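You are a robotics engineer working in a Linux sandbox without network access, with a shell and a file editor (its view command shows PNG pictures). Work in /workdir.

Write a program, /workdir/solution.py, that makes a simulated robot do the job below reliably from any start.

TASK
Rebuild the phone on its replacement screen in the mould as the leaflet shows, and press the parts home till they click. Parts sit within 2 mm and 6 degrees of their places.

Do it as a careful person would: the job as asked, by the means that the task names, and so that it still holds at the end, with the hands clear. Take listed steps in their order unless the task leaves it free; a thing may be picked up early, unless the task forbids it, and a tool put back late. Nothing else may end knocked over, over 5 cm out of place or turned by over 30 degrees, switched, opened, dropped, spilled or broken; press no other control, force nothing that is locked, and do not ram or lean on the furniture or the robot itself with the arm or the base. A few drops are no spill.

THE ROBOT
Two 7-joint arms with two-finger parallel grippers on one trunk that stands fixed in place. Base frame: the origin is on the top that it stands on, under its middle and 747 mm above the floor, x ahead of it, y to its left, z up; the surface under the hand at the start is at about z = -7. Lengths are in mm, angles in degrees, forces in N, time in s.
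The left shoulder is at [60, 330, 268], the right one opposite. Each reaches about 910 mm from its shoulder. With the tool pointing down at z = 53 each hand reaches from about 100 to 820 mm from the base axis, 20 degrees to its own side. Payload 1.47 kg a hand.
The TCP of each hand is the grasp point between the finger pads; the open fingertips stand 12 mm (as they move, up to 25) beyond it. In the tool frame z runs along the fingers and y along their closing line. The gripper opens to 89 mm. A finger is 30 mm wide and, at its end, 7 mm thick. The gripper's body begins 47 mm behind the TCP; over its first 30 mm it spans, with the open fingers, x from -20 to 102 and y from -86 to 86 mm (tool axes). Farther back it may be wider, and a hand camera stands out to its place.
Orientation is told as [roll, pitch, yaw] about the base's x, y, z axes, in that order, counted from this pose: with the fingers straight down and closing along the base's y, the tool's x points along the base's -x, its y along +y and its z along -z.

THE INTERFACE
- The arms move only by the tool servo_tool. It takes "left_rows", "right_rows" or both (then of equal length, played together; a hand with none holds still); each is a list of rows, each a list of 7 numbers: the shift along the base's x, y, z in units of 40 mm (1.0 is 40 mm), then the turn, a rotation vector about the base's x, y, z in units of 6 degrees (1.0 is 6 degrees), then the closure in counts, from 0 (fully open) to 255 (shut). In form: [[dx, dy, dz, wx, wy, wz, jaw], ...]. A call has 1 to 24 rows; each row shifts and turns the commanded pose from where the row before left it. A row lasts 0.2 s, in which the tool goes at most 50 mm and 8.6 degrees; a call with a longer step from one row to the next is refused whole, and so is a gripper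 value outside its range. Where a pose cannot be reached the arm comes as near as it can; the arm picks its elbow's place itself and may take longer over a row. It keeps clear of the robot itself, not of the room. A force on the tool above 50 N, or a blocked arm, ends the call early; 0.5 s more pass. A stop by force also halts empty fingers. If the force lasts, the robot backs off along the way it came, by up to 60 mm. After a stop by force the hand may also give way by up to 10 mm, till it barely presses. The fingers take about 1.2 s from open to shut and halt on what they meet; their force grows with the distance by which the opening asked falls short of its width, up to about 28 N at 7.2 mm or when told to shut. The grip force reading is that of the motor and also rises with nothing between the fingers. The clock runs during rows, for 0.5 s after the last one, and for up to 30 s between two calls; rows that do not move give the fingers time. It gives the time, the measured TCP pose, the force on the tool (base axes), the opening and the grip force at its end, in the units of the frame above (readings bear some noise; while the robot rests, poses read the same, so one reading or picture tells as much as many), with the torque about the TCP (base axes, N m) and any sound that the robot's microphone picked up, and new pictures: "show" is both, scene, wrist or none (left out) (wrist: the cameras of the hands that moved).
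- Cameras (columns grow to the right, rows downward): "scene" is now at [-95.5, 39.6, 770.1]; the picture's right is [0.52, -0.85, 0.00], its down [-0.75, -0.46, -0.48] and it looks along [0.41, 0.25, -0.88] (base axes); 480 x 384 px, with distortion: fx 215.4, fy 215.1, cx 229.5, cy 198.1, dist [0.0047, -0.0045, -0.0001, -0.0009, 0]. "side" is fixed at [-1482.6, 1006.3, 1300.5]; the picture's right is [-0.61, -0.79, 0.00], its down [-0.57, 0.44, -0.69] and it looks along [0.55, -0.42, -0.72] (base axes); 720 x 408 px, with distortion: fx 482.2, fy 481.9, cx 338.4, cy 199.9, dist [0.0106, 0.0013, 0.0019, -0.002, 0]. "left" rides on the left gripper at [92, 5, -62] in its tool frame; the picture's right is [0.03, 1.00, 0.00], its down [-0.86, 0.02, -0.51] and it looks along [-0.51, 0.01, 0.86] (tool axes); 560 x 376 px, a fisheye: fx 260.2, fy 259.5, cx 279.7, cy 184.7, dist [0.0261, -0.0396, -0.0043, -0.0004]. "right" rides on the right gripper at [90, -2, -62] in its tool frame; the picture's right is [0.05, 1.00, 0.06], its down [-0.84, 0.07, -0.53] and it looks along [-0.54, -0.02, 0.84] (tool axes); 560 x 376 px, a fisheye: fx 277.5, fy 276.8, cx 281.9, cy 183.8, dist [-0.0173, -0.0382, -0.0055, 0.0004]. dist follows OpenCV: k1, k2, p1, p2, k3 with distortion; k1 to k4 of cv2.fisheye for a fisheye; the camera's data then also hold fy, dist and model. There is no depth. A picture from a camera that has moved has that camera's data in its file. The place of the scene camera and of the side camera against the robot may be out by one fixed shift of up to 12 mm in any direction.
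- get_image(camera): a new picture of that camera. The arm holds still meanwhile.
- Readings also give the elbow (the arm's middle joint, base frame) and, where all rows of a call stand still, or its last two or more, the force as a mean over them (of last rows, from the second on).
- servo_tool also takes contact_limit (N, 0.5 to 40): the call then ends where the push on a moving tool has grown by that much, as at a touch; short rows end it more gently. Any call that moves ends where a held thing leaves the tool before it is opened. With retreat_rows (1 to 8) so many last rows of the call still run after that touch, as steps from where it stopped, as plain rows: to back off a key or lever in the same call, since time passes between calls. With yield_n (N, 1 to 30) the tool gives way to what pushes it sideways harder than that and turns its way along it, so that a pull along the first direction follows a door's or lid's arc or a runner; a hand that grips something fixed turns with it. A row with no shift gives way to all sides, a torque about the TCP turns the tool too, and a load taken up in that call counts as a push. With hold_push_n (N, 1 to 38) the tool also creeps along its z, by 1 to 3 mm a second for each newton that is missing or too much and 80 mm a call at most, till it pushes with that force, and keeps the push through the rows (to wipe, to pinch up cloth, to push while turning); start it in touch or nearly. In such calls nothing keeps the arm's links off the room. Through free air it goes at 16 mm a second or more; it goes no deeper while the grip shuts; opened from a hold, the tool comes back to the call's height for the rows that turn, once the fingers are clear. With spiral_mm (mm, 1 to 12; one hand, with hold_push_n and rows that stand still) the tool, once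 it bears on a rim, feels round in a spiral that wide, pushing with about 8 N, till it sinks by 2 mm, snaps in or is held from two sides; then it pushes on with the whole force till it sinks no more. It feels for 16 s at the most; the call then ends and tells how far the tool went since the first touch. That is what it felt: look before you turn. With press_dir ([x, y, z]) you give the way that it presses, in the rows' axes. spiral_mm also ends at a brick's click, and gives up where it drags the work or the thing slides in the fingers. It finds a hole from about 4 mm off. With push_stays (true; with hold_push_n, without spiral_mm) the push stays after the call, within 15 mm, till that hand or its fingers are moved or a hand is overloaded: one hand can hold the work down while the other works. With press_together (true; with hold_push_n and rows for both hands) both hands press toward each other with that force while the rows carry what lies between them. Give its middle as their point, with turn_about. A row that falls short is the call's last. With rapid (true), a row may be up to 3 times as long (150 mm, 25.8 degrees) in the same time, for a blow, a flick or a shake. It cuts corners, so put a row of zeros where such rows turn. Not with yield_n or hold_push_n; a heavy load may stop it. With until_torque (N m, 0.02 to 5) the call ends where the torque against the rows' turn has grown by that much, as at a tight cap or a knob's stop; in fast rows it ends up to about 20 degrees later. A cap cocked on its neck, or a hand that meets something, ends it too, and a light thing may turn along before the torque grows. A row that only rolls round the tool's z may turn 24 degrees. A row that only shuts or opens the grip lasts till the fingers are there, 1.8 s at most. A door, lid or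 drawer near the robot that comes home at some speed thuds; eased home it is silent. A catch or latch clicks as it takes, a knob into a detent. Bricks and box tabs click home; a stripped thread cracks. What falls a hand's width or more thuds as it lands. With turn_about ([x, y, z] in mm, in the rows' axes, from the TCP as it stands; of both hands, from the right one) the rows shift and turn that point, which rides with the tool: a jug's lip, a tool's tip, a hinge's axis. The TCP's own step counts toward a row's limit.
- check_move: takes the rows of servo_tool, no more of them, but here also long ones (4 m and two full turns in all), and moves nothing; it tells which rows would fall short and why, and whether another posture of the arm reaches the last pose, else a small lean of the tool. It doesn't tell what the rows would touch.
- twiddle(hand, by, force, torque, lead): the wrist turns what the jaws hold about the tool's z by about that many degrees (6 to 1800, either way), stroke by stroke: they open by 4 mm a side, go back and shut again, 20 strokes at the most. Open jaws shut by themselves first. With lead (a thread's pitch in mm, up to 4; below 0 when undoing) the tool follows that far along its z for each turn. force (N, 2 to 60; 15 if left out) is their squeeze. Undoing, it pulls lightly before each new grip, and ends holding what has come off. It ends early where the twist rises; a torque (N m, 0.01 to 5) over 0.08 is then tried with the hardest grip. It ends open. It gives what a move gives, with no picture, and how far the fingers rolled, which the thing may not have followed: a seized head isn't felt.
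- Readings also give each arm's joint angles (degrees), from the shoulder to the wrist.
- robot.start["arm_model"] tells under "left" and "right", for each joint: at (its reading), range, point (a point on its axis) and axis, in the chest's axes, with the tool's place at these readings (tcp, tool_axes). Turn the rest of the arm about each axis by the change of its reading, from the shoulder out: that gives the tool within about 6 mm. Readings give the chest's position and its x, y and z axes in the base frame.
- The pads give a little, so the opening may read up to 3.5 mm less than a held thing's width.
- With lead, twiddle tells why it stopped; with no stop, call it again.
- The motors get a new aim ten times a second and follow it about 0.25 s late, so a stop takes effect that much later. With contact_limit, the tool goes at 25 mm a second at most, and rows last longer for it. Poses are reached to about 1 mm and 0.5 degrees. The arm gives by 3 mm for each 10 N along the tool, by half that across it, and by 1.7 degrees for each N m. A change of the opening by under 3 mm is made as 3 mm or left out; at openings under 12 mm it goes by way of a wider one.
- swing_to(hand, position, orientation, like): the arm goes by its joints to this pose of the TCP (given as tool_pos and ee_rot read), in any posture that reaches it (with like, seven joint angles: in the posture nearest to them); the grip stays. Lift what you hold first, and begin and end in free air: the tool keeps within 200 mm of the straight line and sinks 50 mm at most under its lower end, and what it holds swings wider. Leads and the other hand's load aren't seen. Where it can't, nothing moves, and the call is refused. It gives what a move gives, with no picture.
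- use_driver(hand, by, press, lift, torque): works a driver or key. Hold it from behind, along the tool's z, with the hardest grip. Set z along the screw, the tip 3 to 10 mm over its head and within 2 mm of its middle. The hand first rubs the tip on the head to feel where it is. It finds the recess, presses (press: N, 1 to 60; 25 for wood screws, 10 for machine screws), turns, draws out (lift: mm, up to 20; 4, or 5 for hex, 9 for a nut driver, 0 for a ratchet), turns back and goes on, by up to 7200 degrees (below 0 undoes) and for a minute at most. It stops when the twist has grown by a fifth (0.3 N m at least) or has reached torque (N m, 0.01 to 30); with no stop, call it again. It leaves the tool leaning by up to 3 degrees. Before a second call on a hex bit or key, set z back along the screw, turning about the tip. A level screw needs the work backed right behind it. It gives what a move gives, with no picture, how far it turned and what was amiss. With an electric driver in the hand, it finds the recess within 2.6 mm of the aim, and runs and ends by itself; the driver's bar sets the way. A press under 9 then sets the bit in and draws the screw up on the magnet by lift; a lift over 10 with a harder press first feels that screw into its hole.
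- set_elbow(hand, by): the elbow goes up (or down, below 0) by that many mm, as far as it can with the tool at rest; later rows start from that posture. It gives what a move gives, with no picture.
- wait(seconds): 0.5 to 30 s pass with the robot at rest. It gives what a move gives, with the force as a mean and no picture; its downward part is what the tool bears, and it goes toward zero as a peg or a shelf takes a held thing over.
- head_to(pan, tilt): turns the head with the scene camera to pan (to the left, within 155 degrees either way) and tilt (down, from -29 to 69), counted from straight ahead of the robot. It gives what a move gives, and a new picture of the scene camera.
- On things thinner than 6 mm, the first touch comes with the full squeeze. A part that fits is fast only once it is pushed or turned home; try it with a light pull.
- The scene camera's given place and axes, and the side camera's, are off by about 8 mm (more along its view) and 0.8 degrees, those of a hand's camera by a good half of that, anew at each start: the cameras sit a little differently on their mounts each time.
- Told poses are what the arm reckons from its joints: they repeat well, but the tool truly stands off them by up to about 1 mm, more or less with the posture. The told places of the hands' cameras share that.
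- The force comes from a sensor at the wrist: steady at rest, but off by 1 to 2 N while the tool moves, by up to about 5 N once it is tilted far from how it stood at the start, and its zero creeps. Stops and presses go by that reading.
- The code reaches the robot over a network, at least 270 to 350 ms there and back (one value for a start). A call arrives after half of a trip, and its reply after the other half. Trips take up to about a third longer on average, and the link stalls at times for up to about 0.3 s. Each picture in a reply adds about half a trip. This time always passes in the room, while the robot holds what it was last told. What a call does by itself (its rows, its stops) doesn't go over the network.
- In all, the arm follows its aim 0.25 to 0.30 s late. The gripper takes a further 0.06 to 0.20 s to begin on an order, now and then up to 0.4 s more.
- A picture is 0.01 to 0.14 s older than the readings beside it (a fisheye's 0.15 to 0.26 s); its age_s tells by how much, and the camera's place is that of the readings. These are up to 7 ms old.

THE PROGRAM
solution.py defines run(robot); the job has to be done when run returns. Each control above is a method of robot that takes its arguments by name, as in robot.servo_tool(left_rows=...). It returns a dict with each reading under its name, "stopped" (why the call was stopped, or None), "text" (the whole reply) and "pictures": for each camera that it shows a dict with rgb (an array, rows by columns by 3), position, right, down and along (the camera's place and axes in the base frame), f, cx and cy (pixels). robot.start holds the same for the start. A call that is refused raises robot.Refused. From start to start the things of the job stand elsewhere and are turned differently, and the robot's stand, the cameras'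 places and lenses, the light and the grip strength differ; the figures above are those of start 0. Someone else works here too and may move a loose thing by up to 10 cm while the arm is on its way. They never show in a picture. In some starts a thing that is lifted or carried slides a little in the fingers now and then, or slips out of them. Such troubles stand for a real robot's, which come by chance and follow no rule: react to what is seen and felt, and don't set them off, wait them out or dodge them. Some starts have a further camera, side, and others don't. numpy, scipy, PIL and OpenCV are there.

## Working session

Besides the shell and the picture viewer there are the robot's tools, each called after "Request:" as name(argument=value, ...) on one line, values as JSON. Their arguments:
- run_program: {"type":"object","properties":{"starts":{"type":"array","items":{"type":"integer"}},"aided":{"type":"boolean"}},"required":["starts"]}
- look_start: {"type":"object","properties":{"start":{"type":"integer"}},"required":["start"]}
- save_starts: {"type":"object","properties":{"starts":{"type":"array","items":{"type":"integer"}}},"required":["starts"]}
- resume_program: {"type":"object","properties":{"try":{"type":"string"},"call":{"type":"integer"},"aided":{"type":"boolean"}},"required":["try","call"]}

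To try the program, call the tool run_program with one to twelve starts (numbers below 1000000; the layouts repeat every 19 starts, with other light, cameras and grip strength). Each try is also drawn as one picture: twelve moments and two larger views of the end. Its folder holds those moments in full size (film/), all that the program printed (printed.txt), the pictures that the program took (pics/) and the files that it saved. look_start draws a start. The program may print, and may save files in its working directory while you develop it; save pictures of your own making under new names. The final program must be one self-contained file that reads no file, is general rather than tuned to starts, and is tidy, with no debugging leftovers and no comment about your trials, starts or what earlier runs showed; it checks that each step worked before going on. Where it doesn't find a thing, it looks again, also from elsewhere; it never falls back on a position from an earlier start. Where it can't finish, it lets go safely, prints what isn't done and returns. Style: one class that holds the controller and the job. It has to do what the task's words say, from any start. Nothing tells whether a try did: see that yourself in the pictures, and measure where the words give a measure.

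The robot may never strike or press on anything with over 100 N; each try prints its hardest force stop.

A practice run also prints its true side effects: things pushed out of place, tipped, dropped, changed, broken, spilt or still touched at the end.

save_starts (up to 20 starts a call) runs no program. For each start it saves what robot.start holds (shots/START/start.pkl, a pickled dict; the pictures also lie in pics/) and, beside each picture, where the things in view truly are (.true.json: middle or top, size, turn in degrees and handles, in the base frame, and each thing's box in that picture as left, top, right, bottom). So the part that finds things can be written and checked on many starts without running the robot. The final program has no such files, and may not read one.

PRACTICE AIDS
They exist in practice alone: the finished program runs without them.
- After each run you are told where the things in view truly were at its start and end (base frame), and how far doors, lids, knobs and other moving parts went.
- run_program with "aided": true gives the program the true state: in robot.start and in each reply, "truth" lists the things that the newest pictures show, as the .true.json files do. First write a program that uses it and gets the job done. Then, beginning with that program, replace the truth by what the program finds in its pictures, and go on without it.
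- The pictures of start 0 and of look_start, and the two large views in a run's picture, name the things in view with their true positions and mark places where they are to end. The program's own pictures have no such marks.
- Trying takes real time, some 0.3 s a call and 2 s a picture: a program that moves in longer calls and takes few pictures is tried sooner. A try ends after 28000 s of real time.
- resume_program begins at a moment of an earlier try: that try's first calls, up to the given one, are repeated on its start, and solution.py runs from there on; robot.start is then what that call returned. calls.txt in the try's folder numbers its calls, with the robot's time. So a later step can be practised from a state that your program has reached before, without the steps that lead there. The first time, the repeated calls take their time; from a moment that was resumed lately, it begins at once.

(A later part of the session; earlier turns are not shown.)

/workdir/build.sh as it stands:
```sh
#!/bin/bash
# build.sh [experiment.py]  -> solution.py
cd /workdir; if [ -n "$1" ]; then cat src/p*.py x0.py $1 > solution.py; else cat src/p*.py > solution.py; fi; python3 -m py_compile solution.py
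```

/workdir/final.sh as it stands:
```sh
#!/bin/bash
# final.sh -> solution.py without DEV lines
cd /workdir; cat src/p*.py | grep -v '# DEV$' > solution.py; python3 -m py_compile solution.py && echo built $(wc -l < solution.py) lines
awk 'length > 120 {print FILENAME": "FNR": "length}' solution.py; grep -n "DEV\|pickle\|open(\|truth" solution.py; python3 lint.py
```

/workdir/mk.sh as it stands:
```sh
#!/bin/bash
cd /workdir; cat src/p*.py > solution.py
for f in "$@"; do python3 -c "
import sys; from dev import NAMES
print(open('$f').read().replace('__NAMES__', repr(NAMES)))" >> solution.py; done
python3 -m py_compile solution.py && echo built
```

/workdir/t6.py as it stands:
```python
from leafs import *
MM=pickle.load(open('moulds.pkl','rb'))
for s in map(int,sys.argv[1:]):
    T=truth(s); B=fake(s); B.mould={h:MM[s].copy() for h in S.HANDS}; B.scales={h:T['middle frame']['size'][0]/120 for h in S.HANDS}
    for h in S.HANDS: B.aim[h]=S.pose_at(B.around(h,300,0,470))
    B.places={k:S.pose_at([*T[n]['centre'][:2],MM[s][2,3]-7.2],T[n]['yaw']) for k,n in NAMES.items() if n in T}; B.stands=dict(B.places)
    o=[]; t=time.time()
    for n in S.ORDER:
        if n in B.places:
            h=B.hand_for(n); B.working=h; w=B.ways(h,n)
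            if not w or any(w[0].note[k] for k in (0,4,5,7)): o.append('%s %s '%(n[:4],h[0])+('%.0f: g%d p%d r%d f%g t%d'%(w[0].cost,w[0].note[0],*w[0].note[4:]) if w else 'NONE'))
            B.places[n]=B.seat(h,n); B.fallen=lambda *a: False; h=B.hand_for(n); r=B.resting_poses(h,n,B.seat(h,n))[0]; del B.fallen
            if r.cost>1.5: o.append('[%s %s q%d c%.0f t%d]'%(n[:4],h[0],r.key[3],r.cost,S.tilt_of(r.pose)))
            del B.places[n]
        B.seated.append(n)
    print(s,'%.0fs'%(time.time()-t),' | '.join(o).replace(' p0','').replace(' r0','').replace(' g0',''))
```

```bash
cd /workdir && grep -h -B2 "^snag" runs/083_start500[56]/log.txt | cut -c1-260 | head -16
```

```text
  way left (0, 180, 0, 0, 0, 0, 13.0, 16) 8.4 risk 0.0 r 220 150
  last look 0.9 1.0 [-0.16 -0.41  0.11] down 0.2 grip False [-1.06 -0.26  2.04] 33.7 32.9 [-0.8  1.9  7.4]      | 628.3 stopped in row 1 (left hand): the held thing left the tool; the commanded pose is now the measured one
snag 1.5 [-0.2 -0.1  0. ] grip False [-0.12  0.09  2.64] 33.7 32.5 [ 0.8 -0.3  1.1] lifted 0.0 [-0.1  0.1 -0.3]
--
  last look 0.85 1.0 [ 0.01 -0.4  -0.03] down 0.4      | 1073.9 stopped in row 2 (left hand): the held thing left the tool; the commanded pose is now the measured one
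grip True [ 0.17 -0.93  0.38] 16.7 16.1 [-0.1  0.   0.7]      | 1075.5 stopped in row 2 (left hand): the held thing left the tool; the commanded pose is now the measured one
snag 1.5 [0.  0.  0.1] grip True [-0.27 -1.23  2.35] 16.7 14.0 [ 0.3 -0.5 -0.2] lifted 0.0 [-0.2 -0.4  0. ]
--
  last look 0.91 1.0 [0.23 0.04 0.07] down -0.0      | 1225.8 stopped in row 2 (right hand): the held thing left the tool; the commanded pose is now the measured one
grip True [ 0.2  -2.02  0.22] 16.6 16.1 [-0.5  0.5  1.4]      | 1226.9 stopped in row 2 (right hand): the held thing left the tool; the commanded pose is now the measured one
snag 1.5 [-0.2  0.3  0.1] grip True [ 0.44 -2.02  1.81] 16.6 14.0 [-0.1  0.4  0.3] lifted 0.0 [-0.2  0.5  0.3]
--
  way left (1, 180, 0, 0, 24, 0, 10.2, 13) 16.9 risk 4.9 r 211 167
  last look 0.86 1.0 [ 0.08 -0.34 -0.07] down 0.0 grip True [-0.18  0.55  0.16] 16.7 16.1 [-0.2 -1.1  4. ]      | 1482.2 stopped in row 2 (left hand): the held thing left the tool; the commanded pose is now the measured one
snag 1.5 [0.  0.6 0.9] grip True [-1.3   0.09  0.65] 16.7 15.0 [ 0.3 -0.2 -0.1] lifted 0.0 [-0.2  0.5 -0.3]
--
```

```bash
cd /workdir && ./build.sh && python3 smoke.py | cut -c1-60 && python3 t6.py 3 | tail -2; ./final.sh; ./mk.sh e_drop3.py
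```

```text
053_start1034 main board 0 -> laid in | locate main board le
053_start1034 camera 1 -> pressed | locate camera right {0: 
053_start1034 camera 3 -> pressed | locate camera right {0: 
053_start1031 camera 1 -> nudged | locate camera right {0: n
053_start1034 camera 8 -> looked | locate camera right {0: n
053_start1030 motor 0 -> the fingers missed the motor | loca
053_start1030 motor 2 -> laid in | locate motor right 180 {0
053_start1031 motor 0 -> looked | locate motor left {0: np.f
053_start1031 motor 0 -> laid in | locate motor left 180 {0:
3 15s fram l 1: g2 f0 t0
built 1921 lines
stored never read {None}
undefined set()
2 prints
built
```

Request:
run_program(starts=[1021,5000,5004,5005,5006], aided=true)

```text
start 1021: the program ran to its end; ended at 1326 s after 445 calls; force stops 1, the hardest at 50 N; side effects: none; picture: runs/084_start1021/film.png
truly, at the start (base frame, mm): replacement screen middle [343.0, 178.0, 10.0], turned 26.0 degrees; small earpiece middle [238.0, -388.0, 9.0], turned -103.0 degrees; coin motor middle [237.0, -453.0, 9.0], turned 105.0 degrees; middle frame middle [281.0, 247.0, 11.0], turned 36.0 degrees; green main board middle [334.0, -359.0, 9.0], turned -68.0 degrees; square camera middle [328.0, -469.0, 10.0], turned 101.0 degrees; blue socket board middle [242.0, -248.0, 9.0], turned 101.0 degrees; black loudspeaker middle [241.0, -321.0, 9.0], turned -80.0 degrees; flat battery middle [337.0, -262.0, 10.0], turned 102.0 degrees; steel shield middle [328.0, -412.0, 9.0], turned 67.0 degrees; blue rear cover middle [229.0, 319.0, 8.0], turned 35.0 degrees; leaflet middle [522.0, -125.0, 119.0], turned -84.0 degrees; shell rest middle [283.0, 250.0, 1.0], turned -49.0 degrees
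truly, at the end (base frame, mm): replacement screen middle [315.0, -65.0, 16.0], turned -85.0 degrees; small earpiece middle [238.0, -388.0, 9.0], turned -103.0 degrees; coin motor middle [237.0, -453.0, 9.0], turned 105.0 degrees; middle frame middle [315.0, -65.0, 19.0], turned -85.0 degrees; green main board middle [319.0, -104.0, 20.0], turned -84.0 degrees; square camera middle [328.0, -469.0, 10.0], turned 101.0 degrees; blue socket board middle [317.0, -18.0, 19.0], turned -84.0 degrees; black loudspeaker middle [317.0, -18.0, 22.0], turned -85.0 degrees; flat battery middle [337.0, -262.0, 10.0], turned 102.0 degrees; steel shield middle [318.0, -98.0, 22.0], turned -85.0 degrees; blue rear cover middle [229.0, 319.0, 8.0], turned 35.0 degrees; battery carton middle [580.0, 405.0, 93.0], turned -35.0 degrees
Stopped: lab end. Not done: camera, earpiece, motor, battery, cover.
END 1326.2 6

start 5000: the program ran to its end; ended at 1801 s after 537 calls; force stops 0; side effects: none; picture: runs/084_start5000/film.png
truly, at the start (base frame, mm): replacement screen middle [144.0, -64.0, 12.0], turned 135.0 degrees; small earpiece middle [428.0, 350.0, 13.0], turned -137.0 degrees; coin motor middle [439.0, 237.0, 13.0], turned 48.0 degrees; middle frame middle [81.0, -135.0, 13.0], turned 140.0 degrees; green main board middle [503.0, 304.0, 13.0], turned -148.0 degrees; square camera middle [388.0, 313.0, 14.0], turned 47.0 degrees; blue socket board middle [517.0, 433.0, 13.0], turned 41.0 degrees; black loudspeaker middle [471.0, 389.0, 13.0], turned 65.0 degrees; flat battery middle [571.0, 358.0, 14.0], turned 21.0 degrees; steel shield middle [470.0, 269.0, 13.0], turned -161.0 degrees; blue rear cover middle [213.0, 10.0, 10.0], turned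 140.0 degrees; leaflet middle [582.0, 71.0, 122.0], turned -137.0 degrees; component rest middle [483.0, 340.0, 4.0], turned -137.0 degrees; shell rest middle [147.0, -60.0, 4.0], turned -133.0 degrees
truly, at the end (base frame, mm): replacement screen middle [294.0, 176.0, 20.0], turned -130.0 degrees; coin motor middle [439.0, 237.0, 13.0], turned 48.0 degrees; middle frame middle [294.0, 176.0, 23.0], turned -130.0 degrees; green main board middle [268.0, 144.0, 24.0], turned -130.0 degrees; blue socket board middle [330.0, 209.0, 24.0], turned -131.0 degrees; black loudspeaker middle [330.0, 209.0, 27.0], turned -131.0 degrees; flat battery middle [571.0, 358.0, 14.0], turned 21.0 degrees; steel shield middle [272.0, 149.0, 26.0], turned -130.0 degrees; blue rear cover middle [213.0, 10.0, 10.0], turned 140.0 degrees
Stopped: lab end. Not done: camera, earpiece, motor, battery, cover.
END 1800.7 6

start 5004: the program ran to its end; ended at 1535 s after 513 calls; force stops 1, the hardest at 50 N; side effects: none; picture: runs/084_start5004/film.png
truly, at the start (base frame, mm): replacement screen middle [253.0, 370.0, 12.0], turned 125.0 degrees; small earpiece middle [184.0, -139.0, 12.0], turned 99.0 degrees; coin motor middle [175.0, -200.0, 12.0], turned 56.0 degrees; middle frame middle [311.0, 461.0, 13.0], turned 118.0 degrees; green main board middle [275.0, -127.0, 12.0], turned -110.0 degrees; square camera middle [262.0, -221.0, 13.0], turned -98.0 degrees; blue socket board middle [194.0, -79.0, 11.0], turned -102.0 degrees; black loudspeaker middle [201.0, -11.0, 12.0], turned 88.0 degrees; flat battery middle [293.0, -32.0, 13.0], turned -101.0 degrees; steel shield middle [271.0, -167.0, 11.0], turned 97.0 degrees; blue rear cover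 middle [365.0, 539.0, 10.0], turned -31.0 degrees; component rest middle [233.0, -111.0, 3.0], turned -98.0 degrees; leaflet middle [563.0, 182.0, 132.0], turned -110.0 degrees; shell rest middle [312.0, 457.0, 3.0], turned -125.0 degrees
truly, at the end (base frame, mm): replacement screen middle [305.0, 159.0, 17.0], turned -96.0 degrees; middle frame middle [305.0, 160.0, 20.0], turned -96.0 degrees; green main board middle [301.0, 120.0, 21.0], turned -97.0 degrees; blue socket board middle [315.0, 205.0, 21.0], turned -98.0 degrees; black loudspeaker middle [315.0, 205.0, 23.0], turned -95.0 degrees; flat battery middle [293.0, -32.0, 13.0], turned -101.0 degrees; steel shield middle [301.0, 127.0, 23.0], turned -98.0 degrees; blue rear cover middle [365.0, 539.0, 10.0], turned -31.0 degrees
Stopped: lab end. Not done: camera, earpiece, motor, battery, cover.
END 1534.9 6

start 5005: the program ran to its end; ended at 2072 s after 594 calls; force stops 0; side effects: none; picture: runs/084_start5005/film.png
truly, at the start (base frame, mm): replacement screen middle [223.0, 601.0, 16.0], turned -1.0 degrees; small earpiece middle [144.0, 4.0, 16.0], turned 74.0 degrees; coin motor middle [144.0, -55.0, 16.0], turned 76.0 degrees; middle frame middle [220.0, 517.0, 17.0], turned -23.0 degrees; green main board middle [236.0, 28.0, 15.0], turned -103.0 degrees; square camera middle [239.0, -63.0, 17.0], turned -77.0 degrees; blue socket board middle [143.0, 126.0, 15.0], turned -74.0 degrees; black loudspeaker middle [144.0, 62.0, 16.0], turned 81.0 degrees; flat battery middle [241.0, 113.0, 16.0], turned 114.0 degrees; steel shield middle [239.0, -16.0, 15.0], turned 100.0 degrees; blue rear cover middle [231.0, 686.0, 14.0], turned 179.0 degrees; leaflet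 middle [464.0, 172.0, 142.0], turned -100.0 degrees; shell rest middle [227.0, 603.0, 7.0], turned -93.0 degrees; component rest middle [190.0, 37.0, 7.0], turned -89.0 degrees
truly, at the end (base frame, mm): replacement screen middle [197.0, 283.0, 21.0], turned -92.0 degrees; middle frame middle [197.0, 283.0, 24.0], turned -92.0 degrees; green main board middle [196.0, 244.0, 25.0], turned -90.0 degrees; blue socket board middle [204.0, 328.0, 25.0], turned -91.0 degrees; black loudspeaker middle [204.0, 328.0, 27.0], turned -91.0 degrees; flat battery middle [241.0, 113.0, 16.0], turned 114.0 degrees; steel shield middle [196.0, 250.0, 27.0], turned -91.0 degrees; blue rear cover middle [231.0, 686.0, 14.0], turned 179.0 degrees; leaflet middle [464.0, 172.0, 142.0], turned -100.0 degrees
Stopped: lab end. Not done: camera, earpiece, motor, battery, cover.
END 2071.5 6

start 5006: the program ran to its end; ended at 1289 s after 421 calls; force stops 0; side effects: none; picture: runs/084_start5006/film.png
truly, at the start (base frame, mm): replacement screen middle [357.0, 187.0, 11.0], turned 38.0 degrees; small earpiece middle [220.0, -326.0, 12.0], turned -82.0 degrees; coin motor middle [217.0, -382.0, 12.0], turned -84.0 degrees; middle frame middle [310.0, 268.0, 12.0], turned -134.0 degrees; green main board middle [313.0, -304.0, 11.0], turned -95.0 degrees; square camera middle [304.0, -399.0, 13.0], turned -93.0 degrees; blue socket board middle [222.0, -269.0, 11.0], turned 85.0 degrees; black loudspeaker middle [228.0, -203.0, 12.0], turned -89.0 degrees; flat battery middle [319.0, -217.0, 12.0], turned 86.0 degrees; steel shield middle [309.0, -351.0, 11.0], turned -94.0 degrees; blue rear cover middle [248.0, 343.0, 9.0], turned 34.0 degrees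; leaflet middle [544.0, -41.0, 128.0], turned -90.0 degrees; component rest middle [266.0, -295.0, 3.0], turned -93.0 degrees
truly, at the end (base frame, mm): replacement screen middle [288.0, -5.0, 18.0], turned -88.0 degrees; middle frame middle [288.0, -5.0, 21.0], turned -88.0 degrees; green main board middle [290.0, -45.0, 22.0], turned -87.0 degrees; blue socket board middle [292.0, 41.0, 22.0], turned -88.0 degrees; black loudspeaker middle [292.0, 41.0, 24.0], turned -87.0 degrees; flat battery middle [319.0, -217.0, 12.0], turned 86.0 degrees; steel shield middle [290.0, -38.0, 24.0], turned -88.0 degrees; blue rear cover middle [248.0, 343.0, 9.0], turned 34.0 degrees
Stopped: lab end. Not done: camera, earpiece, motor, battery, cover.
END 1289.1 6
```

```bash
cd /workdir && ./final.sh && cp solution.py final_c.py && cp -r src src_final_c
```

```text
built 1921 lines
stored never read {None}
undefined set()
2 prints
```

Request:
run_program(starts=[6004,6005,6006,6008,6009,6012,6013,6015,6017,6018,6021,6022])

```text
start 6004: the program ran to its end; ended at 8685 s after 2078 calls; force stops 0; side effects: none; picture: runs/085_start6004/film.png
truly, at the start (base frame, mm): replacement screen middle [263.0, 535.0, 10.0], turned 166.0 degrees; small earpiece middle [193.0, -14.0, 10.0], turned 91.0 degrees; coin motor middle [295.0, -57.0, 10.0], turned 88.0 degrees; middle frame middle [247.0, 445.0, 10.0], turned 145.0 degrees; green main board middle [267.0, 38.0, 10.0], turned -52.0 degrees; square camera middle [214.0, -66.0, 11.0], turned -93.0 degrees; blue socket board middle [174.0, 45.0, 10.0], turned 126.0 degrees; black loudspeaker middle [159.0, 108.0, 10.0], turned 101.0 degrees; flat battery middle [241.0, 114.0, 11.0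], turned -73.0 degrees; steel shield middle [283.0, -13.0, 9.0], turned -84.0 degrees; blue rear cover middle [280.0, 618.0, 7.0], turned -17.0 degrees; leaflet middle [536.0, 251.0, 117.0], turned -73.0 degrees; component rest middle [225.0, 30.0, 1.0], turned -73.0 degrees; shell rest middle [262.0, 531.0, 1.0], turned -102.0 degrees
truly, at the end (base frame, mm): replacement screen middle [294.0, 284.0, 15.0], turned -91.0 degrees; coin motor middle [295.0, -57.0, 10.0], turned 88.0 degrees; middle frame middle [294.0, 284.0, 18.0], turned -90.0 degrees; green main board middle [294.0, 244.0, 19.0], turned -89.0 degrees; square camera middle [252.0, 54.0, 2.0], turned -15.0 degrees; blue socket board middle [174.0, 45.0, 10.0], turned 126.0 degrees; black loudspeaker middle [159.0, 108.0, 10.0], turned 101.0 degrees; flat battery middle [241.0, 114.0, 11.0], turned -73.0 degrees; steel shield middle [283.0, -13.0, 9.0], turned -84.0 degrees; blue rear cover middle [280.0, 619.0, 7.0], turned -17.0 degrees
Trying again: the camera did not get to the mould.
Trying again: the fingers missed the camera.
Trying again: the fingers missed the camera.
Trying again: the right hand cannot reach the camera.
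Trying again: the right hand cannot reach the camera.
Trying again: the right hand cannot reach the camera.
Trying again: the right hand cannot reach the camera.
Trying again: the left hand cannot reach the camera.
Trying again: the left hand cannot reach the camera.
Stopped: the camera would not go home. Not done: camera, earpiece, socket board, motor, loudspeaker, battery, shield, cover.

start 6005: the program ran to its end; ended at 1526 s after 560 calls; force stops 1, the hardest at 50 N; side effects: none; picture: runs/085_start6005/film.png
truly, at the start (base frame, mm): replacement screen middle [155.0, 113.0, 8.0], turned 47.0 degrees; small earpiece middle [358.0, -386.0, 7.0], turned -53.0 degrees; middle frame middle [197.0, 28.0, 9.0], turned 29.0 degrees; green main board middle [426.0, -315.0, 7.0], turned -48.0 degrees; square camera middle [475.0, -417.0, 8.0], turned -57.0 degrees; blue socket board middle [297.0, -265.0, 7.0], turned -62.0 degrees; black loudspeaker middle [327.0, -322.0, 7.0], turned 113.0 degrees; flat battery middle [385.0, -226.0, 8.0], turned 135.0 degrees; steel shield middle [448.0, -370.0, 7.0], turned 107.0 degrees; blue rear cover middle [102.0, 182.0, 6.0], turned -153.0 degrees; leaflet middle [519.0, -27.0, 117.0], turned -49.0 degrees; component rest middle [381.0, -332.0, -1.0], turned -63.0 degrees; shell rest middle [150.0, 109.0, -1.0], turned -58.0 degrees
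truly, at the end (base frame, mm): replacement screen middle [259.0, -86.0, 13.0], turned -50.0 degrees; middle frame middle [259.0, -86.0, 16.0], turned -50.0 degrees; green main board middle [284.0, -116.0, 17.0], turned -49.0 degrees; blue socket board middle [233.0, -47.0, 17.0], turned -50.0 degrees; black loudspeaker middle [233.0, -47.0, 19.0], turned -50.0 degrees; flat battery middle [254.0, -81.0, 18.0], turned -50.0 degrees; steel shield middle [280.0, -112.0, 19.0], turned -50.0 degrees; blue rear cover middle [259.0, -86.0, 20.0], turned -49.0 degrees

start 6006: the program ran to its end; ended at 1526 s after 576 calls; force stops 0; side effects: none; picture: runs/085_start6006/film.png
truly, at the start (base frame, mm): replacement screen middle [301.0, -339.0, 12.0], turned -173.0 degrees; small earpiece middle [330.0, 107.0, 13.0], turned 45.0 degrees; coin motor middle [325.0, 224.0, 13.0], turned 41.0 degrees; middle frame middle [308.0, -434.0, 12.0], turned -173.0 degrees; green main board middle [247.0, 149.0, 12.0], turned 36.0 degrees; square camera middle [380.0, 153.0, 14.0], turned -117.0 degrees; blue socket board middle [280.0, 60.0, 12.0], turned 19.0 degrees; black loudspeaker middle [229.0, 6.0, 13.0], turned 71.0 degrees; flat battery middle [170.0, 77.0, 14.0], turned 47.0 degrees; steel shield middle [284.0, 188.0, 12.0], turned 33.0 degrees; blue rear cover middle [317.0, -525.0, 9.0], turned -176.0 degrees; battery carton middle [583.0, 223.0, 90.0], turned -98.0 degrees; leaflet middle [599.0, -155.0, 123.0], turned -90.0 degrees; battery carton middle [584.0, 232.0, 52.0], turned -104.0 degrees; battery carton middle [583.0, 223.0, 15.0], turned -97.0 degrees; shell rest middle [307.0, -429.0, 3.0], turned 95.0 degrees
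truly, at the end (base frame, mm): replacement screen middle [277.0, -143.0, 18.0], turned -89.0 degrees; small earpiece middle [277.0, -195.0, 22.0], turned -89.0 degrees; coin motor middle [256.0, -97.0, 22.0], turned -109.0 degrees; middle frame middle [277.0, -143.0, 21.0], turned -89.0 degrees; green main board middle [277.0, -183.0, 22.0], turned -88.0 degrees; square camera middle [294.0, -193.0, 23.0], turned -178.0 degrees; blue socket board middle [282.0, -96.0, 22.0], turned -90.0 degrees; black loudspeaker middle [282.0, -96.0, 25.0], turned -89.0 degrees; flat battery middle [277.0, -136.0, 23.0], turned -89.0 degrees; steel shield middle [277.0, -177.0, 24.0], turned -89.0 degrees; blue rear cover middle [277.0, -143.0, 25.0], turned -89.0 degrees

start 6008: the program ran to its end; ended at 1699 s after 611 calls; force stops 0; side effects: none; picture: runs/085_start6008/film.png
truly, at the start (base frame, mm): replacement screen middle [232.0, 170.0, 10.0], turned -33.0 degrees; small earpiece middle [253.0, -349.0, 11.0], turned -68.0 degrees; coin motor middle [357.0, -380.0, 12.0], turned -81.0 degrees; middle frame middle [281.0, 247.0, 11.0], turned 148.0 degrees; green main board middle [321.0, -297.0, 11.0], turned -79.0 degrees; square camera middle [275.0, -398.0, 12.0], turned -78.0 degrees; blue socket board middle [226.0, -289.0, 11.0], turned -89.0 degrees; black loudspeaker middle [209.0, -240.0, 11.0], turned 90.0 degrees; flat battery middle [286.0, -211.0, 12.0], turned -72.0 degrees; steel shield middle [334.0, -332.0, 11.0], turned -68.0 degrees; blue rear cover middle [325.0, 328.0, 8.0], turned 157.0 degrees; leaflet middle [560.0, 37.0, 124.0], turned -87.0 degrees; component rest middle [280.0, -303.0, 3.0], turned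 -68.0 degrees; shell rest middle [278.0, 246.0, 2.0], turned -121.0 degrees; battery carton middle [550.0, 370.0, 95.0], turned -87.0 degrees; battery carton middle [550.0, 380.0, 55.0], turned -93.0 degrees
truly, at the end (base frame, mm): replacement screen middle [251.0, -29.0, 18.0], turned -84.0 degrees; middle frame middle [251.0, -29.0, 21.0], turned -84.0 degrees; green main board middle [256.0, -70.0, 22.0], turned -84.0 degrees; blue socket board middle [252.0, 19.0, 22.0], turned -83.0 degrees; black loudspeaker middle [252.0, 19.0, 25.0], turned -84.0 degrees; flat battery middle [251.0, -22.0, 23.0], turned -84.0 degrees; steel shield middle [255.0, -63.0, 24.0], turned -83.0 degrees; blue rear cover middle [251.0, -29.0, 25.0], turned -83.0 degrees

start 6009: the program ran to its end; ended at 1586 s after 565 calls; force stops 1, the hardest at 50 N; side effects: none; picture: runs/085_start6009/film.png
truly, at the start (base frame, mm): replacement screen middle [309.0, 432.0, 8.0], turned -177.0 degrees; small earpiece middle [162.0, -43.0, 9.0], turned -116.0 degrees; coin motor middle [138.0, -102.0, 9.0], turned -97.0 degrees; middle frame middle [318.0, 529.0, 9.0], turned 6.0 degrees; green main board middle [261.0, -50.0, 8.0], turned -112.0 degrees; square camera middle [224.0, -151.0, 10.0], turned 70.0 degrees; blue socket board middle [214.0, 83.0, 8.0], turned 59.0 degrees; black loudspeaker middle [187.0, 23.0, 9.0], turned -116.0 degrees; flat battery middle [298.0, 45.0, 9.0], turned 58.0 degrees; steel shield middle [243.0, -102.0, 8.0], turned -84.0 degrees; blue rear cover middle [315.0, 612.0, 6.0], turned -178.0 degrees; shell rest middle [315.0, 526.0, 0.0], turned -94.0 degrees; leaflet middle [623.0, 277.0, 116.0], turned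 -93.0 degrees; component rest middle [220.0, -26.0, 0.0], turned -112.0 degrees; battery carton middle [659.0, 673.0, 86.0], turned -59.0 degrees; battery carton middle [655.0, 681.0, 49.0], turned -65.0 degrees
truly, at the end (base frame, mm): replacement screen middle [325.0, 266.0, 15.0], turned -93.0 degrees; green main board middle [323.0, 226.0, 19.0], turned -93.0 degrees; black loudspeaker middle [334.0, 313.0, 21.0], turned -95.0 degrees; flat battery middle [326.0, 273.0, 20.0], turned -94.0 degrees; steel shield middle [323.0, 233.0, 21.0], turned -93.0 degrees; blue rear cover middle [325.0, 266.0, 22.0], turned -94.0 degrees

start 6012: the program ran to its end; ended at 2493 s after 839 calls; force stops 0; side effects: none; picture: runs/085_start6012/film.png
truly, at the start (base frame, mm): replacement screen middle [223.0, 601.0, 16.0], turned -1.0 degrees; small earpiece middle [144.0, 4.0, 16.0], turned 74.0 degrees; coin motor middle [144.0, -55.0, 16.0], turned 76.0 degrees; middle frame middle [220.0, 517.0, 17.0], turned -23.0 degrees; green main board middle [236.0, 28.0, 15.0], turned -103.0 degrees; square camera middle [239.0, -63.0, 17.0], turned -77.0 degrees; blue socket board middle [143.0, 126.0, 15.0], turned -74.0 degrees; black loudspeaker middle [144.0, 62.0, 16.0], turned 81.0 degrees; flat battery middle [241.0, 113.0, 16.0], turned 114.0 degrees; steel shield middle [239.0, -16.0, 15.0], turned 100.0 degrees; blue rear cover middle [231.0, 686.0, 14.0], turned 179.0 degrees; leaflet middle [464.0, 172.0, 142.0], turned -100.0 degrees; component rest middle [190.0, 37.0, 7.0], turned -89.0 degrees; shell rest middle [227.0, 603.0, 7.0], turned -93.0 degrees
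truly, at the end (base frame, mm): replacement screen middle [197.0, 283.0, 21.0], turned -92.0 degrees; middle frame middle [197.0, 283.0, 24.0], turned -92.0 degrees; green main board middle [196.0, 244.0, 25.0], turned -90.0 degrees; blue socket board middle [204.0, 328.0, 25.0], turned -92.0 degrees; flat battery middle [197.0, 289.0, 26.0], turned -92.0 degrees; steel shield middle [196.0, 250.0, 27.0], turned -91.0 degrees; blue rear cover middle [197.0, 283.0, 28.0], turned -91.0 degrees; leaflet middle [464.0, 172.0, 142.0], turned -100.0 degrees
Trying again: the earpiece did not get to the mould.
Trying again: the fingers missed the earpiece.
Trying again: the fingers missed the socket board.

start 6013: the program ran to its end; ended at 1589 s after 577 calls; force stops 0; side effects: none; picture: runs/085_start6013/film.png
truly, at the start (base frame, mm): replacement screen middle [357.0, 187.0, 11.0], turned 38.0 degrees; small earpiece middle [220.0, -326.0, 12.0], turned -82.0 degrees; coin motor middle [217.0, -382.0, 12.0], turned -84.0 degrees; middle frame middle [310.0, 268.0, 12.0], turned -134.0 degrees; green main board middle [313.0, -304.0, 11.0], turned -95.0 degrees; square camera middle [304.0, -399.0, 13.0], turned -93.0 degrees; blue socket board middle [222.0, -269.0, 11.0], turned 85.0 degrees; black loudspeaker middle [228.0, -203.0, 12.0], turned -89.0 degrees; flat battery middle [319.0, -217.0, 12.0], turned 86.0 degrees; steel shield middle [309.0, -351.0, 11.0], turned -94.0 degrees; blue rear cover middle [248.0, 343.0, 9.0], turned 34.0 degrees; leaflet middle [544.0, -41.0, 128.0], turned -90.0 degrees; component rest middle [266.0, -295.0, 3.0], turned -93.0 degrees; shell rest middle [305.0, 267.0, 3.0], turned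 -55.0 degrees; battery carton middle [593.0, 417.0, 91.0], turned -140.0 degrees; battery carton middle [600.0, 423.0, 53.0], turned -146.0 degrees
truly, at the end (base frame, mm): replacement screen middle [289.0, -5.0, 18.0], turned -88.0 degrees; middle frame middle [289.0, -5.0, 21.0], turned -88.0 degrees; green main board middle [290.0, -45.0, 21.0], turned -88.0 degrees; blue socket board middle [293.0, 41.0, 21.0], turned -90.0 degrees; black loudspeaker middle [293.0, 41.0, 24.0], turned -88.0 degrees; flat battery middle [289.0, 1.0, 23.0], turned -88.0 degrees; steel shield middle [290.0, -38.0, 24.0], turned -87.0 degrees; blue rear cover middle [289.0, -5.0, 25.0], turned -87.0 degrees

start 6015: the program ran to its end; ended at 1684 s after 590 calls; force stops 0; side effects: none; picture: runs/085_start6015/film.png
truly, at the start (base frame, mm): replacement screen middle [253.0, 457.0, 9.0], turned 7.0 degrees; middle frame middle [250.0, 540.0, 9.0], turned 2.0 degrees; green main board middle [225.0, 28.0, 8.0], turned -97.0 degrees; square camera middle [195.0, -68.0, 10.0], turned -106.0 degrees; blue socket board middle [161.0, 100.0, 8.0], turned 48.0 degrees; black loudspeaker middle [180.0, 157.0, 9.0], turned 94.0 degrees; flat battery middle [260.0, 117.0, 9.0], turned 65.0 degrees; steel shield middle [215.0, -17.0, 8.0], turned 59.0 degrees; blue rear cover middle [240.0, 636.0, 6.0], turned 8.0 degrees; leaflet middle [492.0, 313.0, 125.0], turned -85.0 degrees; component rest middle [190.0, 51.0, 0.0], turned -109.0 degrees; shell rest middle [247.0, 542.0, 0.0], turned -84.0 degrees
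truly, at the end (base frame, mm): replacement screen middle [231.0, 311.0, 16.0], turned -90.0 degrees; middle frame middle [231.0, 311.0, 19.0], turned -89.0 degrees; green main board middle [232.0, 271.0, 20.0], turned -89.0 degrees; flat battery middle [231.0, 318.0, 21.0], turned -89.0 degrees; steel shield middle [231.0, 277.0, 22.0], turned -89.0 degrees; blue rear cover middle [231.0, 311.0, 23.0], turned -89.0 degrees; leaflet middle [492.0, 313.0, 125.0], turned -85.0 degrees

start 6017: the program ran to its end; ended at 2919 s after 1054 calls; force stops 0; side effects: none; picture: runs/085_start6017/film.png
truly, at the start (base frame, mm): replacement screen middle [257.0, 383.0, 6.0], turned -7.0 degrees; small earpiece middle [219.0, -52.0, 8.0], turned -85.0 degrees; coin motor middle [224.0, -108.0, 8.0], turned -71.0 degrees; middle frame middle [234.0, 484.0, 7.0], turned 17.0 degrees; green main board middle [298.0, -17.0, 8.0], turned -85.0 degrees; square camera middle [305.0, -113.0, 9.0], turned -63.0 degrees; blue socket board middle [210.0, 68.0, 8.0], turned -67.0 degrees; black loudspeaker middle [211.0, 10.0, 8.0], turned -74.0 degrees; flat battery middle [292.0, 70.0, 9.0], turned -90.0 degrees; steel shield middle [303.0, -67.0, 8.0], turned 86.0 degrees; blue rear cover middle [207.0, 578.0, 4.0], turned -164.0 degrees; leaflet middle [470.0, 100.0, 118.0], turned -86.0 degrees; component rest middle [257.0, -15.0, -1.0], turned -85.0 degrees
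truly, at the end (base frame, mm): replacement screen middle [186.0, 232.0, 14.0], turned -93.0 degrees; middle frame middle [186.0, 232.0, 17.0], turned -93.0 degrees; green main board middle [185.0, 191.0, 18.0], turned -91.0 degrees; blue socket board middle [194.0, 280.0, 18.0], turned -93.0 degrees; black loudspeaker middle [194.0, 280.0, 20.0], turned -92.0 degrees; flat battery middle [187.0, 239.0, 19.0], turned -93.0 degrees; steel shield middle [185.0, 198.0, 20.0], turned -92.0 degrees; blue rear cover middle [207.0, 577.0, 4.0], turned -164.0 degrees
Trying again: the fingers missed the motor.
Stopped: the motor would not go home. Not done: motor, cover.

start 6018: the program ran to its end; ended at 1591 s after 581 calls; force stops 0; side effects: none; picture: runs/085_start6018/film.png
truly, at the start (base frame, mm): replacement screen middle [343.0, 178.0, 10.0], turned 26.0 degrees; small earpiece middle [238.0, -388.0, 9.0], turned -103.0 degrees; coin motor middle [237.0, -453.0, 9.0], turned 105.0 degrees; middle frame middle [281.0, 247.0, 11.0], turned 36.0 degrees; green main board middle [334.0, -359.0, 9.0], turned -68.0 degrees; square camera middle [328.0, -469.0, 10.0], turned 101.0 degrees; blue socket board middle [242.0, -248.0, 9.0], turned 101.0 degrees; black loudspeaker middle [241.0, -321.0, 9.0], turned -80.0 degrees; flat battery middle [337.0, -262.0, 10.0], turned 102.0 degrees; steel shield middle [328.0, -412.0, 9.0], turned 67.0 degrees; blue rear cover middle [229.0, 319.0, 8.0], turned 35.0 degrees; leaflet middle [522.0, -125.0, 119.0], turned -84.0 degrees; shell rest middle [283.0, 250.0, 1.0], turned -49.0 degrees
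truly, at the end (base frame, mm): replacement screen middle [315.0, -64.0, 16.0], turned -85.0 degrees; middle frame middle [315.0, -64.0, 19.0], turned -85.0 degrees; green main board middle [319.0, -104.0, 19.0], turned -84.0 degrees; blue socket board middle [317.0, -18.0, 19.0], turned -84.0 degrees; black loudspeaker middle [317.0, -18.0, 22.0], turned -85.0 degrees; flat battery middle [315.0, -58.0, 20.0], turned -85.0 degrees; steel shield middle [318.0, -98.0, 22.0], turned -85.0 degrees; blue rear cover middle [315.0, -64.0, 23.0], turned -85.0 degrees
Trying again: the fingers missed the battery.

start 6021: the program ran to its end; ended at 1599 s after 583 calls; force stops 0; side effects: none; picture: runs/085_start6021/film.png
truly, at the start (base frame, mm): replacement screen middle [289.0, 452.0, 11.0], turned -171.0 degrees; small earpiece middle [257.0, -69.0, 13.0], turned 84.0 degrees; coin motor middle [338.0, -149.0, 13.0], turned -90.0 degrees; middle frame middle [306.0, 540.0, 12.0], turned 2.0 degrees; green main board middle [344.0, -46.0, 12.0], turned -96.0 degrees; square camera middle [254.0, -131.0, 14.0], turned 98.0 degrees; blue socket board middle [258.0, 66.0, 12.0], turned -76.0 degrees; black loudspeaker middle [255.0, 0.0, 13.0], turned -125.0 degrees; flat battery middle [339.0, 49.0, 14.0], turned 102.0 degrees; steel shield middle [339.0, -97.0, 12.0], turned 75.0 degrees; blue rear cover middle [319.0, 628.0, 9.0], turned 174.0 degrees; leaflet middle [548.0, 152.0, 123.0], turned -84.0 degrees; component rest middle [299.0, -35.0, 3.0], turned -92.0 degrees; shell rest middle [304.0, 540.0, 3.0], turned -101.0 degrees; battery carton middle [576.0, 652.0, 94.0], turned -74.0 degrees; battery carton middle [574.0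, 661.0, 55.0], turned -80.0 degrees
truly, at the end (base frame, mm): replacement screen middle [267.0, 268.0, 19.0], turned -90.0 degrees; middle frame middle [267.0, 268.0, 22.0], turned -90.0 degrees; green main board middle [267.0, 227.0, 23.0], turned -90.0 degrees; square camera middle [284.0, 216.0, 24.0], turned -180.0 degrees; blue socket board middle [273.0, 316.0, 22.0], turned -90.0 degrees; black loudspeaker middle [273.0, 316.0, 25.0], turned -93.0 degrees; flat battery middle [267.0, 275.0, 24.0], turned -90.0 degrees; steel shield middle [267.0, 233.0, 25.0], turned -89.0 degrees; blue rear cover middle [267.0, 268.0, 26.0], turned -90.0 degrees

start 6022: the program ran to its end; ended at 1574 s after 601 calls; force stops 0; side effects: none; picture: runs/085_start6022/film.png
truly, at the start (base frame, mm): replacement screen middle [210.0, -246.0, 16.0], turned -161.0 degrees; small earpiece middle [268.0, 327.0, 16.0], turned 99.0 degrees; coin motor middle [259.0, 387.0, 16.0], turned 89.0 degrees; middle frame middle [200.0, -142.0, 16.0], turned 0.0 degrees; green main board middle [179.0, 289.0, 16.0], turned 100.0 degrees; square camera middle [163.0, 386.0, 17.0], turned 102.0 degrees; blue socket board middle [278.0, 258.0, 16.0], turned -99.0 degrees; black loudspeaker middle [288.0, 194.0, 16.0], turned -73.0 degrees; flat battery middle [193.0, 198.0, 17.0], turned 96.0 degrees; steel shield middle [172.0, 329.0, 16.0], turned -72.0 degrees; blue rear cover middle [230.0, -348.0, 13.0], turned 4.0 degrees; battery carton middle [578.0, 453.0, 95.0], turned -53.0 degrees; battery carton middle [573.0, 461.0, 56.0], turned -59.0 degrees; leaflet middle [538.0, -45.0, 123.0], turned -94.0 degrees; battery carton middle [578.0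, 453.0, 18.0], turned -52.0 degrees; component rest middle [228.0, 285.0, 7.0], turned 99.0 degrees
truly, at the end (base frame, mm): replacement screen middle [281.0, 13.0, 22.0], turned -86.0 degrees; small earpiece middle [284.0, -39.0, 26.0], turned -89.0 degrees; coin motor middle [257.0, 59.0, 26.0], turned 83.0 degrees; middle frame middle [281.0, 13.0, 25.0], turned -86.0 degrees; green main board middle [284.0, -28.0, 26.0], turned -85.0 degrees; square camera middle [301.0, -37.0, 27.0], turned 4.0 degrees; blue socket board middle [283.0, 61.0, 26.0], turned -85.0 degrees; black loudspeaker middle [283.0, 61.0, 28.0], turned -86.0 degrees; flat battery middle [280.0, 20.0, 27.0], turned -86.0 degrees; steel shield middle [283.0, -21.0, 28.0], turned -89.0 degrees; blue rear cover middle [281.0, 13.0, 29.0], turned -86.0 degrees
```

```bash
cd /workdir
cat u100.py u97.py; ls runs/085_start6017/pics/*.png | wc -l; ls runs/085_start6017/pics/*.png | sed 's/.*\///; s/_\(.\).*/\1/' | sort -n | tr '\n' ' '
```

```text
# u100.py RUN x,y,z,yaw from to [cx cy half] : rectified views of the mould in an unaided run
from u97 import *
B=fake(9); x,y,z,yaw=map(float,sys.argv[2].split(',')); M=S.pose_at((x,y,z-3.8),yaw); ims=[]; a,b=map(int,sys.argv[3:5]); cx,cy,hf=map(float,sys.argv[5:8]) if len(sys.argv)>5 else (0,0,100)
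for p in pics(sys.argv[1]):
    if a<=p[0]<=b and S.apart(p[2]['position'],S.carry(M,(cx,cy,0)))<170:
        s=load(B,p); X,Y=np.meshgrid(np.linspace(-hf,hf,200)+cx,np.linspace(.75*hf,-.75*hf,150)+cy); im,c=B.sample(s,S.carry(M,np.dstack([X,Y,0*X+3]))); ims.append(label(gam(im*c[...,None]),f'{p[0]}{p[1][0]}'))
print(len(ims)); save('a',grid(ims[:30],6))
from dev import *
def pics(run):
    out=[]
    for f in sorted(glob.glob(f'runs/{run}/pics/*.png'),key=lambda f:int(f.split('/')[-1].split('_')[0])):
        h=f.split('_')[-1][:-4]
        if h in S.HANDS: L=json.load(open(f[:-4]+'.json')); out.append((int(f.split('/')[-1].split('_')[0]),h,L,f))
    return out
def load(B,p):
    n,h,L,f=p; L=dict(L,rgb=cv2.imread(f)[...,::-1].copy()); B.working=h; return B.make_shot(h,L)
def balance(B,P,h,M):
    gs=[]; B.gain[h]=np.ones(3,np.float32)
    for p in [p for p in P if p[1]==h and p[0]>0][:6]:
        s=load(B,p); m=max((B.fit([s],B.model('mould'),S.moved(M,(dx,dy,0,0,0,0)),(8,8,8,1,1,3),(6,3,2)) for dx,dy in ((0,0),(5,0),(-5,0))),key=lambda m:m.likeness)
        if m.likeness>.55: gs.append(m.gain)
    B.gain[h]=np.float32(np.median(gs,axis=0)); return B.gain[h]
if __name__=='__main__':
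    B=fake(9); P=pics('078_start1011'); C=np.array([325,328,8.]); print(balance(B,P,'left',S.pose_at((251,-29,17.2),-84)))
    ims=[]
    for p in P:
        if S.apart(p[2]['position'],C)<200 and p[2]['position'][2]<300:
            s=load(B,p); pk=B.search(s,'cover',C+(0,0,2),100,2); m=B.fit([s],B.model('cover'),S.pose_at(C,157),(8,8,8,.01,.01,5),(6,3,2))
            if m.visible<.3: continue
            print(p[0],p[1],np.round(p[2]['position']),[(round(k.score,2),round(S.apart(k.pose[:3,3],C))) for k in pk],round(m.likeness,2),round(m.matches[0].off_colour,2),m.matches[0].tint.round(2))
            X,Y=np.meshgrid(np.arange(-90,90,1.),np.arange(60,-60,-1.)); ims.append(label(gam(B.sample(s,S.carry(S.pose_at(C,157),np.dstack([X,Y,0*X+3])))[0]),str(p[0])))
    save('a',grid(ims,5))
207
000l 000r 000s 000s 008r 009r 011r 012r 014r 015r 029l 031l 032l 034l 035l 037l 050l 051l 055l 061r 063r 069l 072l 073l 076l 077l 079l 084l 095l 104l 106l 118l 121l 123l 124l 127l 130l 142l 147l 150l 166l 168l 170l 172l 175l 178l 189l 203l 206l 218l 221l 225r 227r 230r 233r 241r 250r 252r 264r 266r 268r 269r 271r 274r 283r 293r 295r 308r 310r 313r 315r 317r 321r 331r 337r 338r 356r 357r 359r 362r 364r 367r 377r 380r 384r 395r 403r 404r 418r 419r 421r 423r 425r 428r 438r 445r 446r 468r 469r 473r 475r 477r 480r 490r 497r 500r 511r 513r 528r 530r 532r 534r 536r 540r 551r 565r 568r 585r 587r 588r 590r 601r 604r 612r 614r 625r 627r 629r 630r 640r 641r 654r 655r 664r 665r 678r 679r 688r 689r 701r 702r 713r 714r 727r 728r 737r 738r 751r 752r 762r 763r 775r 776r 785r 786r 799r 800r 810r 811r 824r 825r 836r 837r 850r 851r 860r 861r 873r 874r 884r 885r 897r 898r 908r 909r 921r 922r 932r 933r 945r 946r 956r 957r 969r 970r 980r 981r 994r 995r 1005r 1006r 1018r 1019r 1028r 1029r 1042r 1043r 1056r 1057r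 1067r 1068r 1081r 1082r 1093r 1094r 1107r 1108r 
```

```bash
cd /workdir && sed -i 's/ims\[:30\]/ims[::int(os.environ.get("K",1))][:30]/' u100.py && K=2 python3 u100.py 085_start6017 186,232,17,-93 395 830 -47 -14 28
```

```text
57
```

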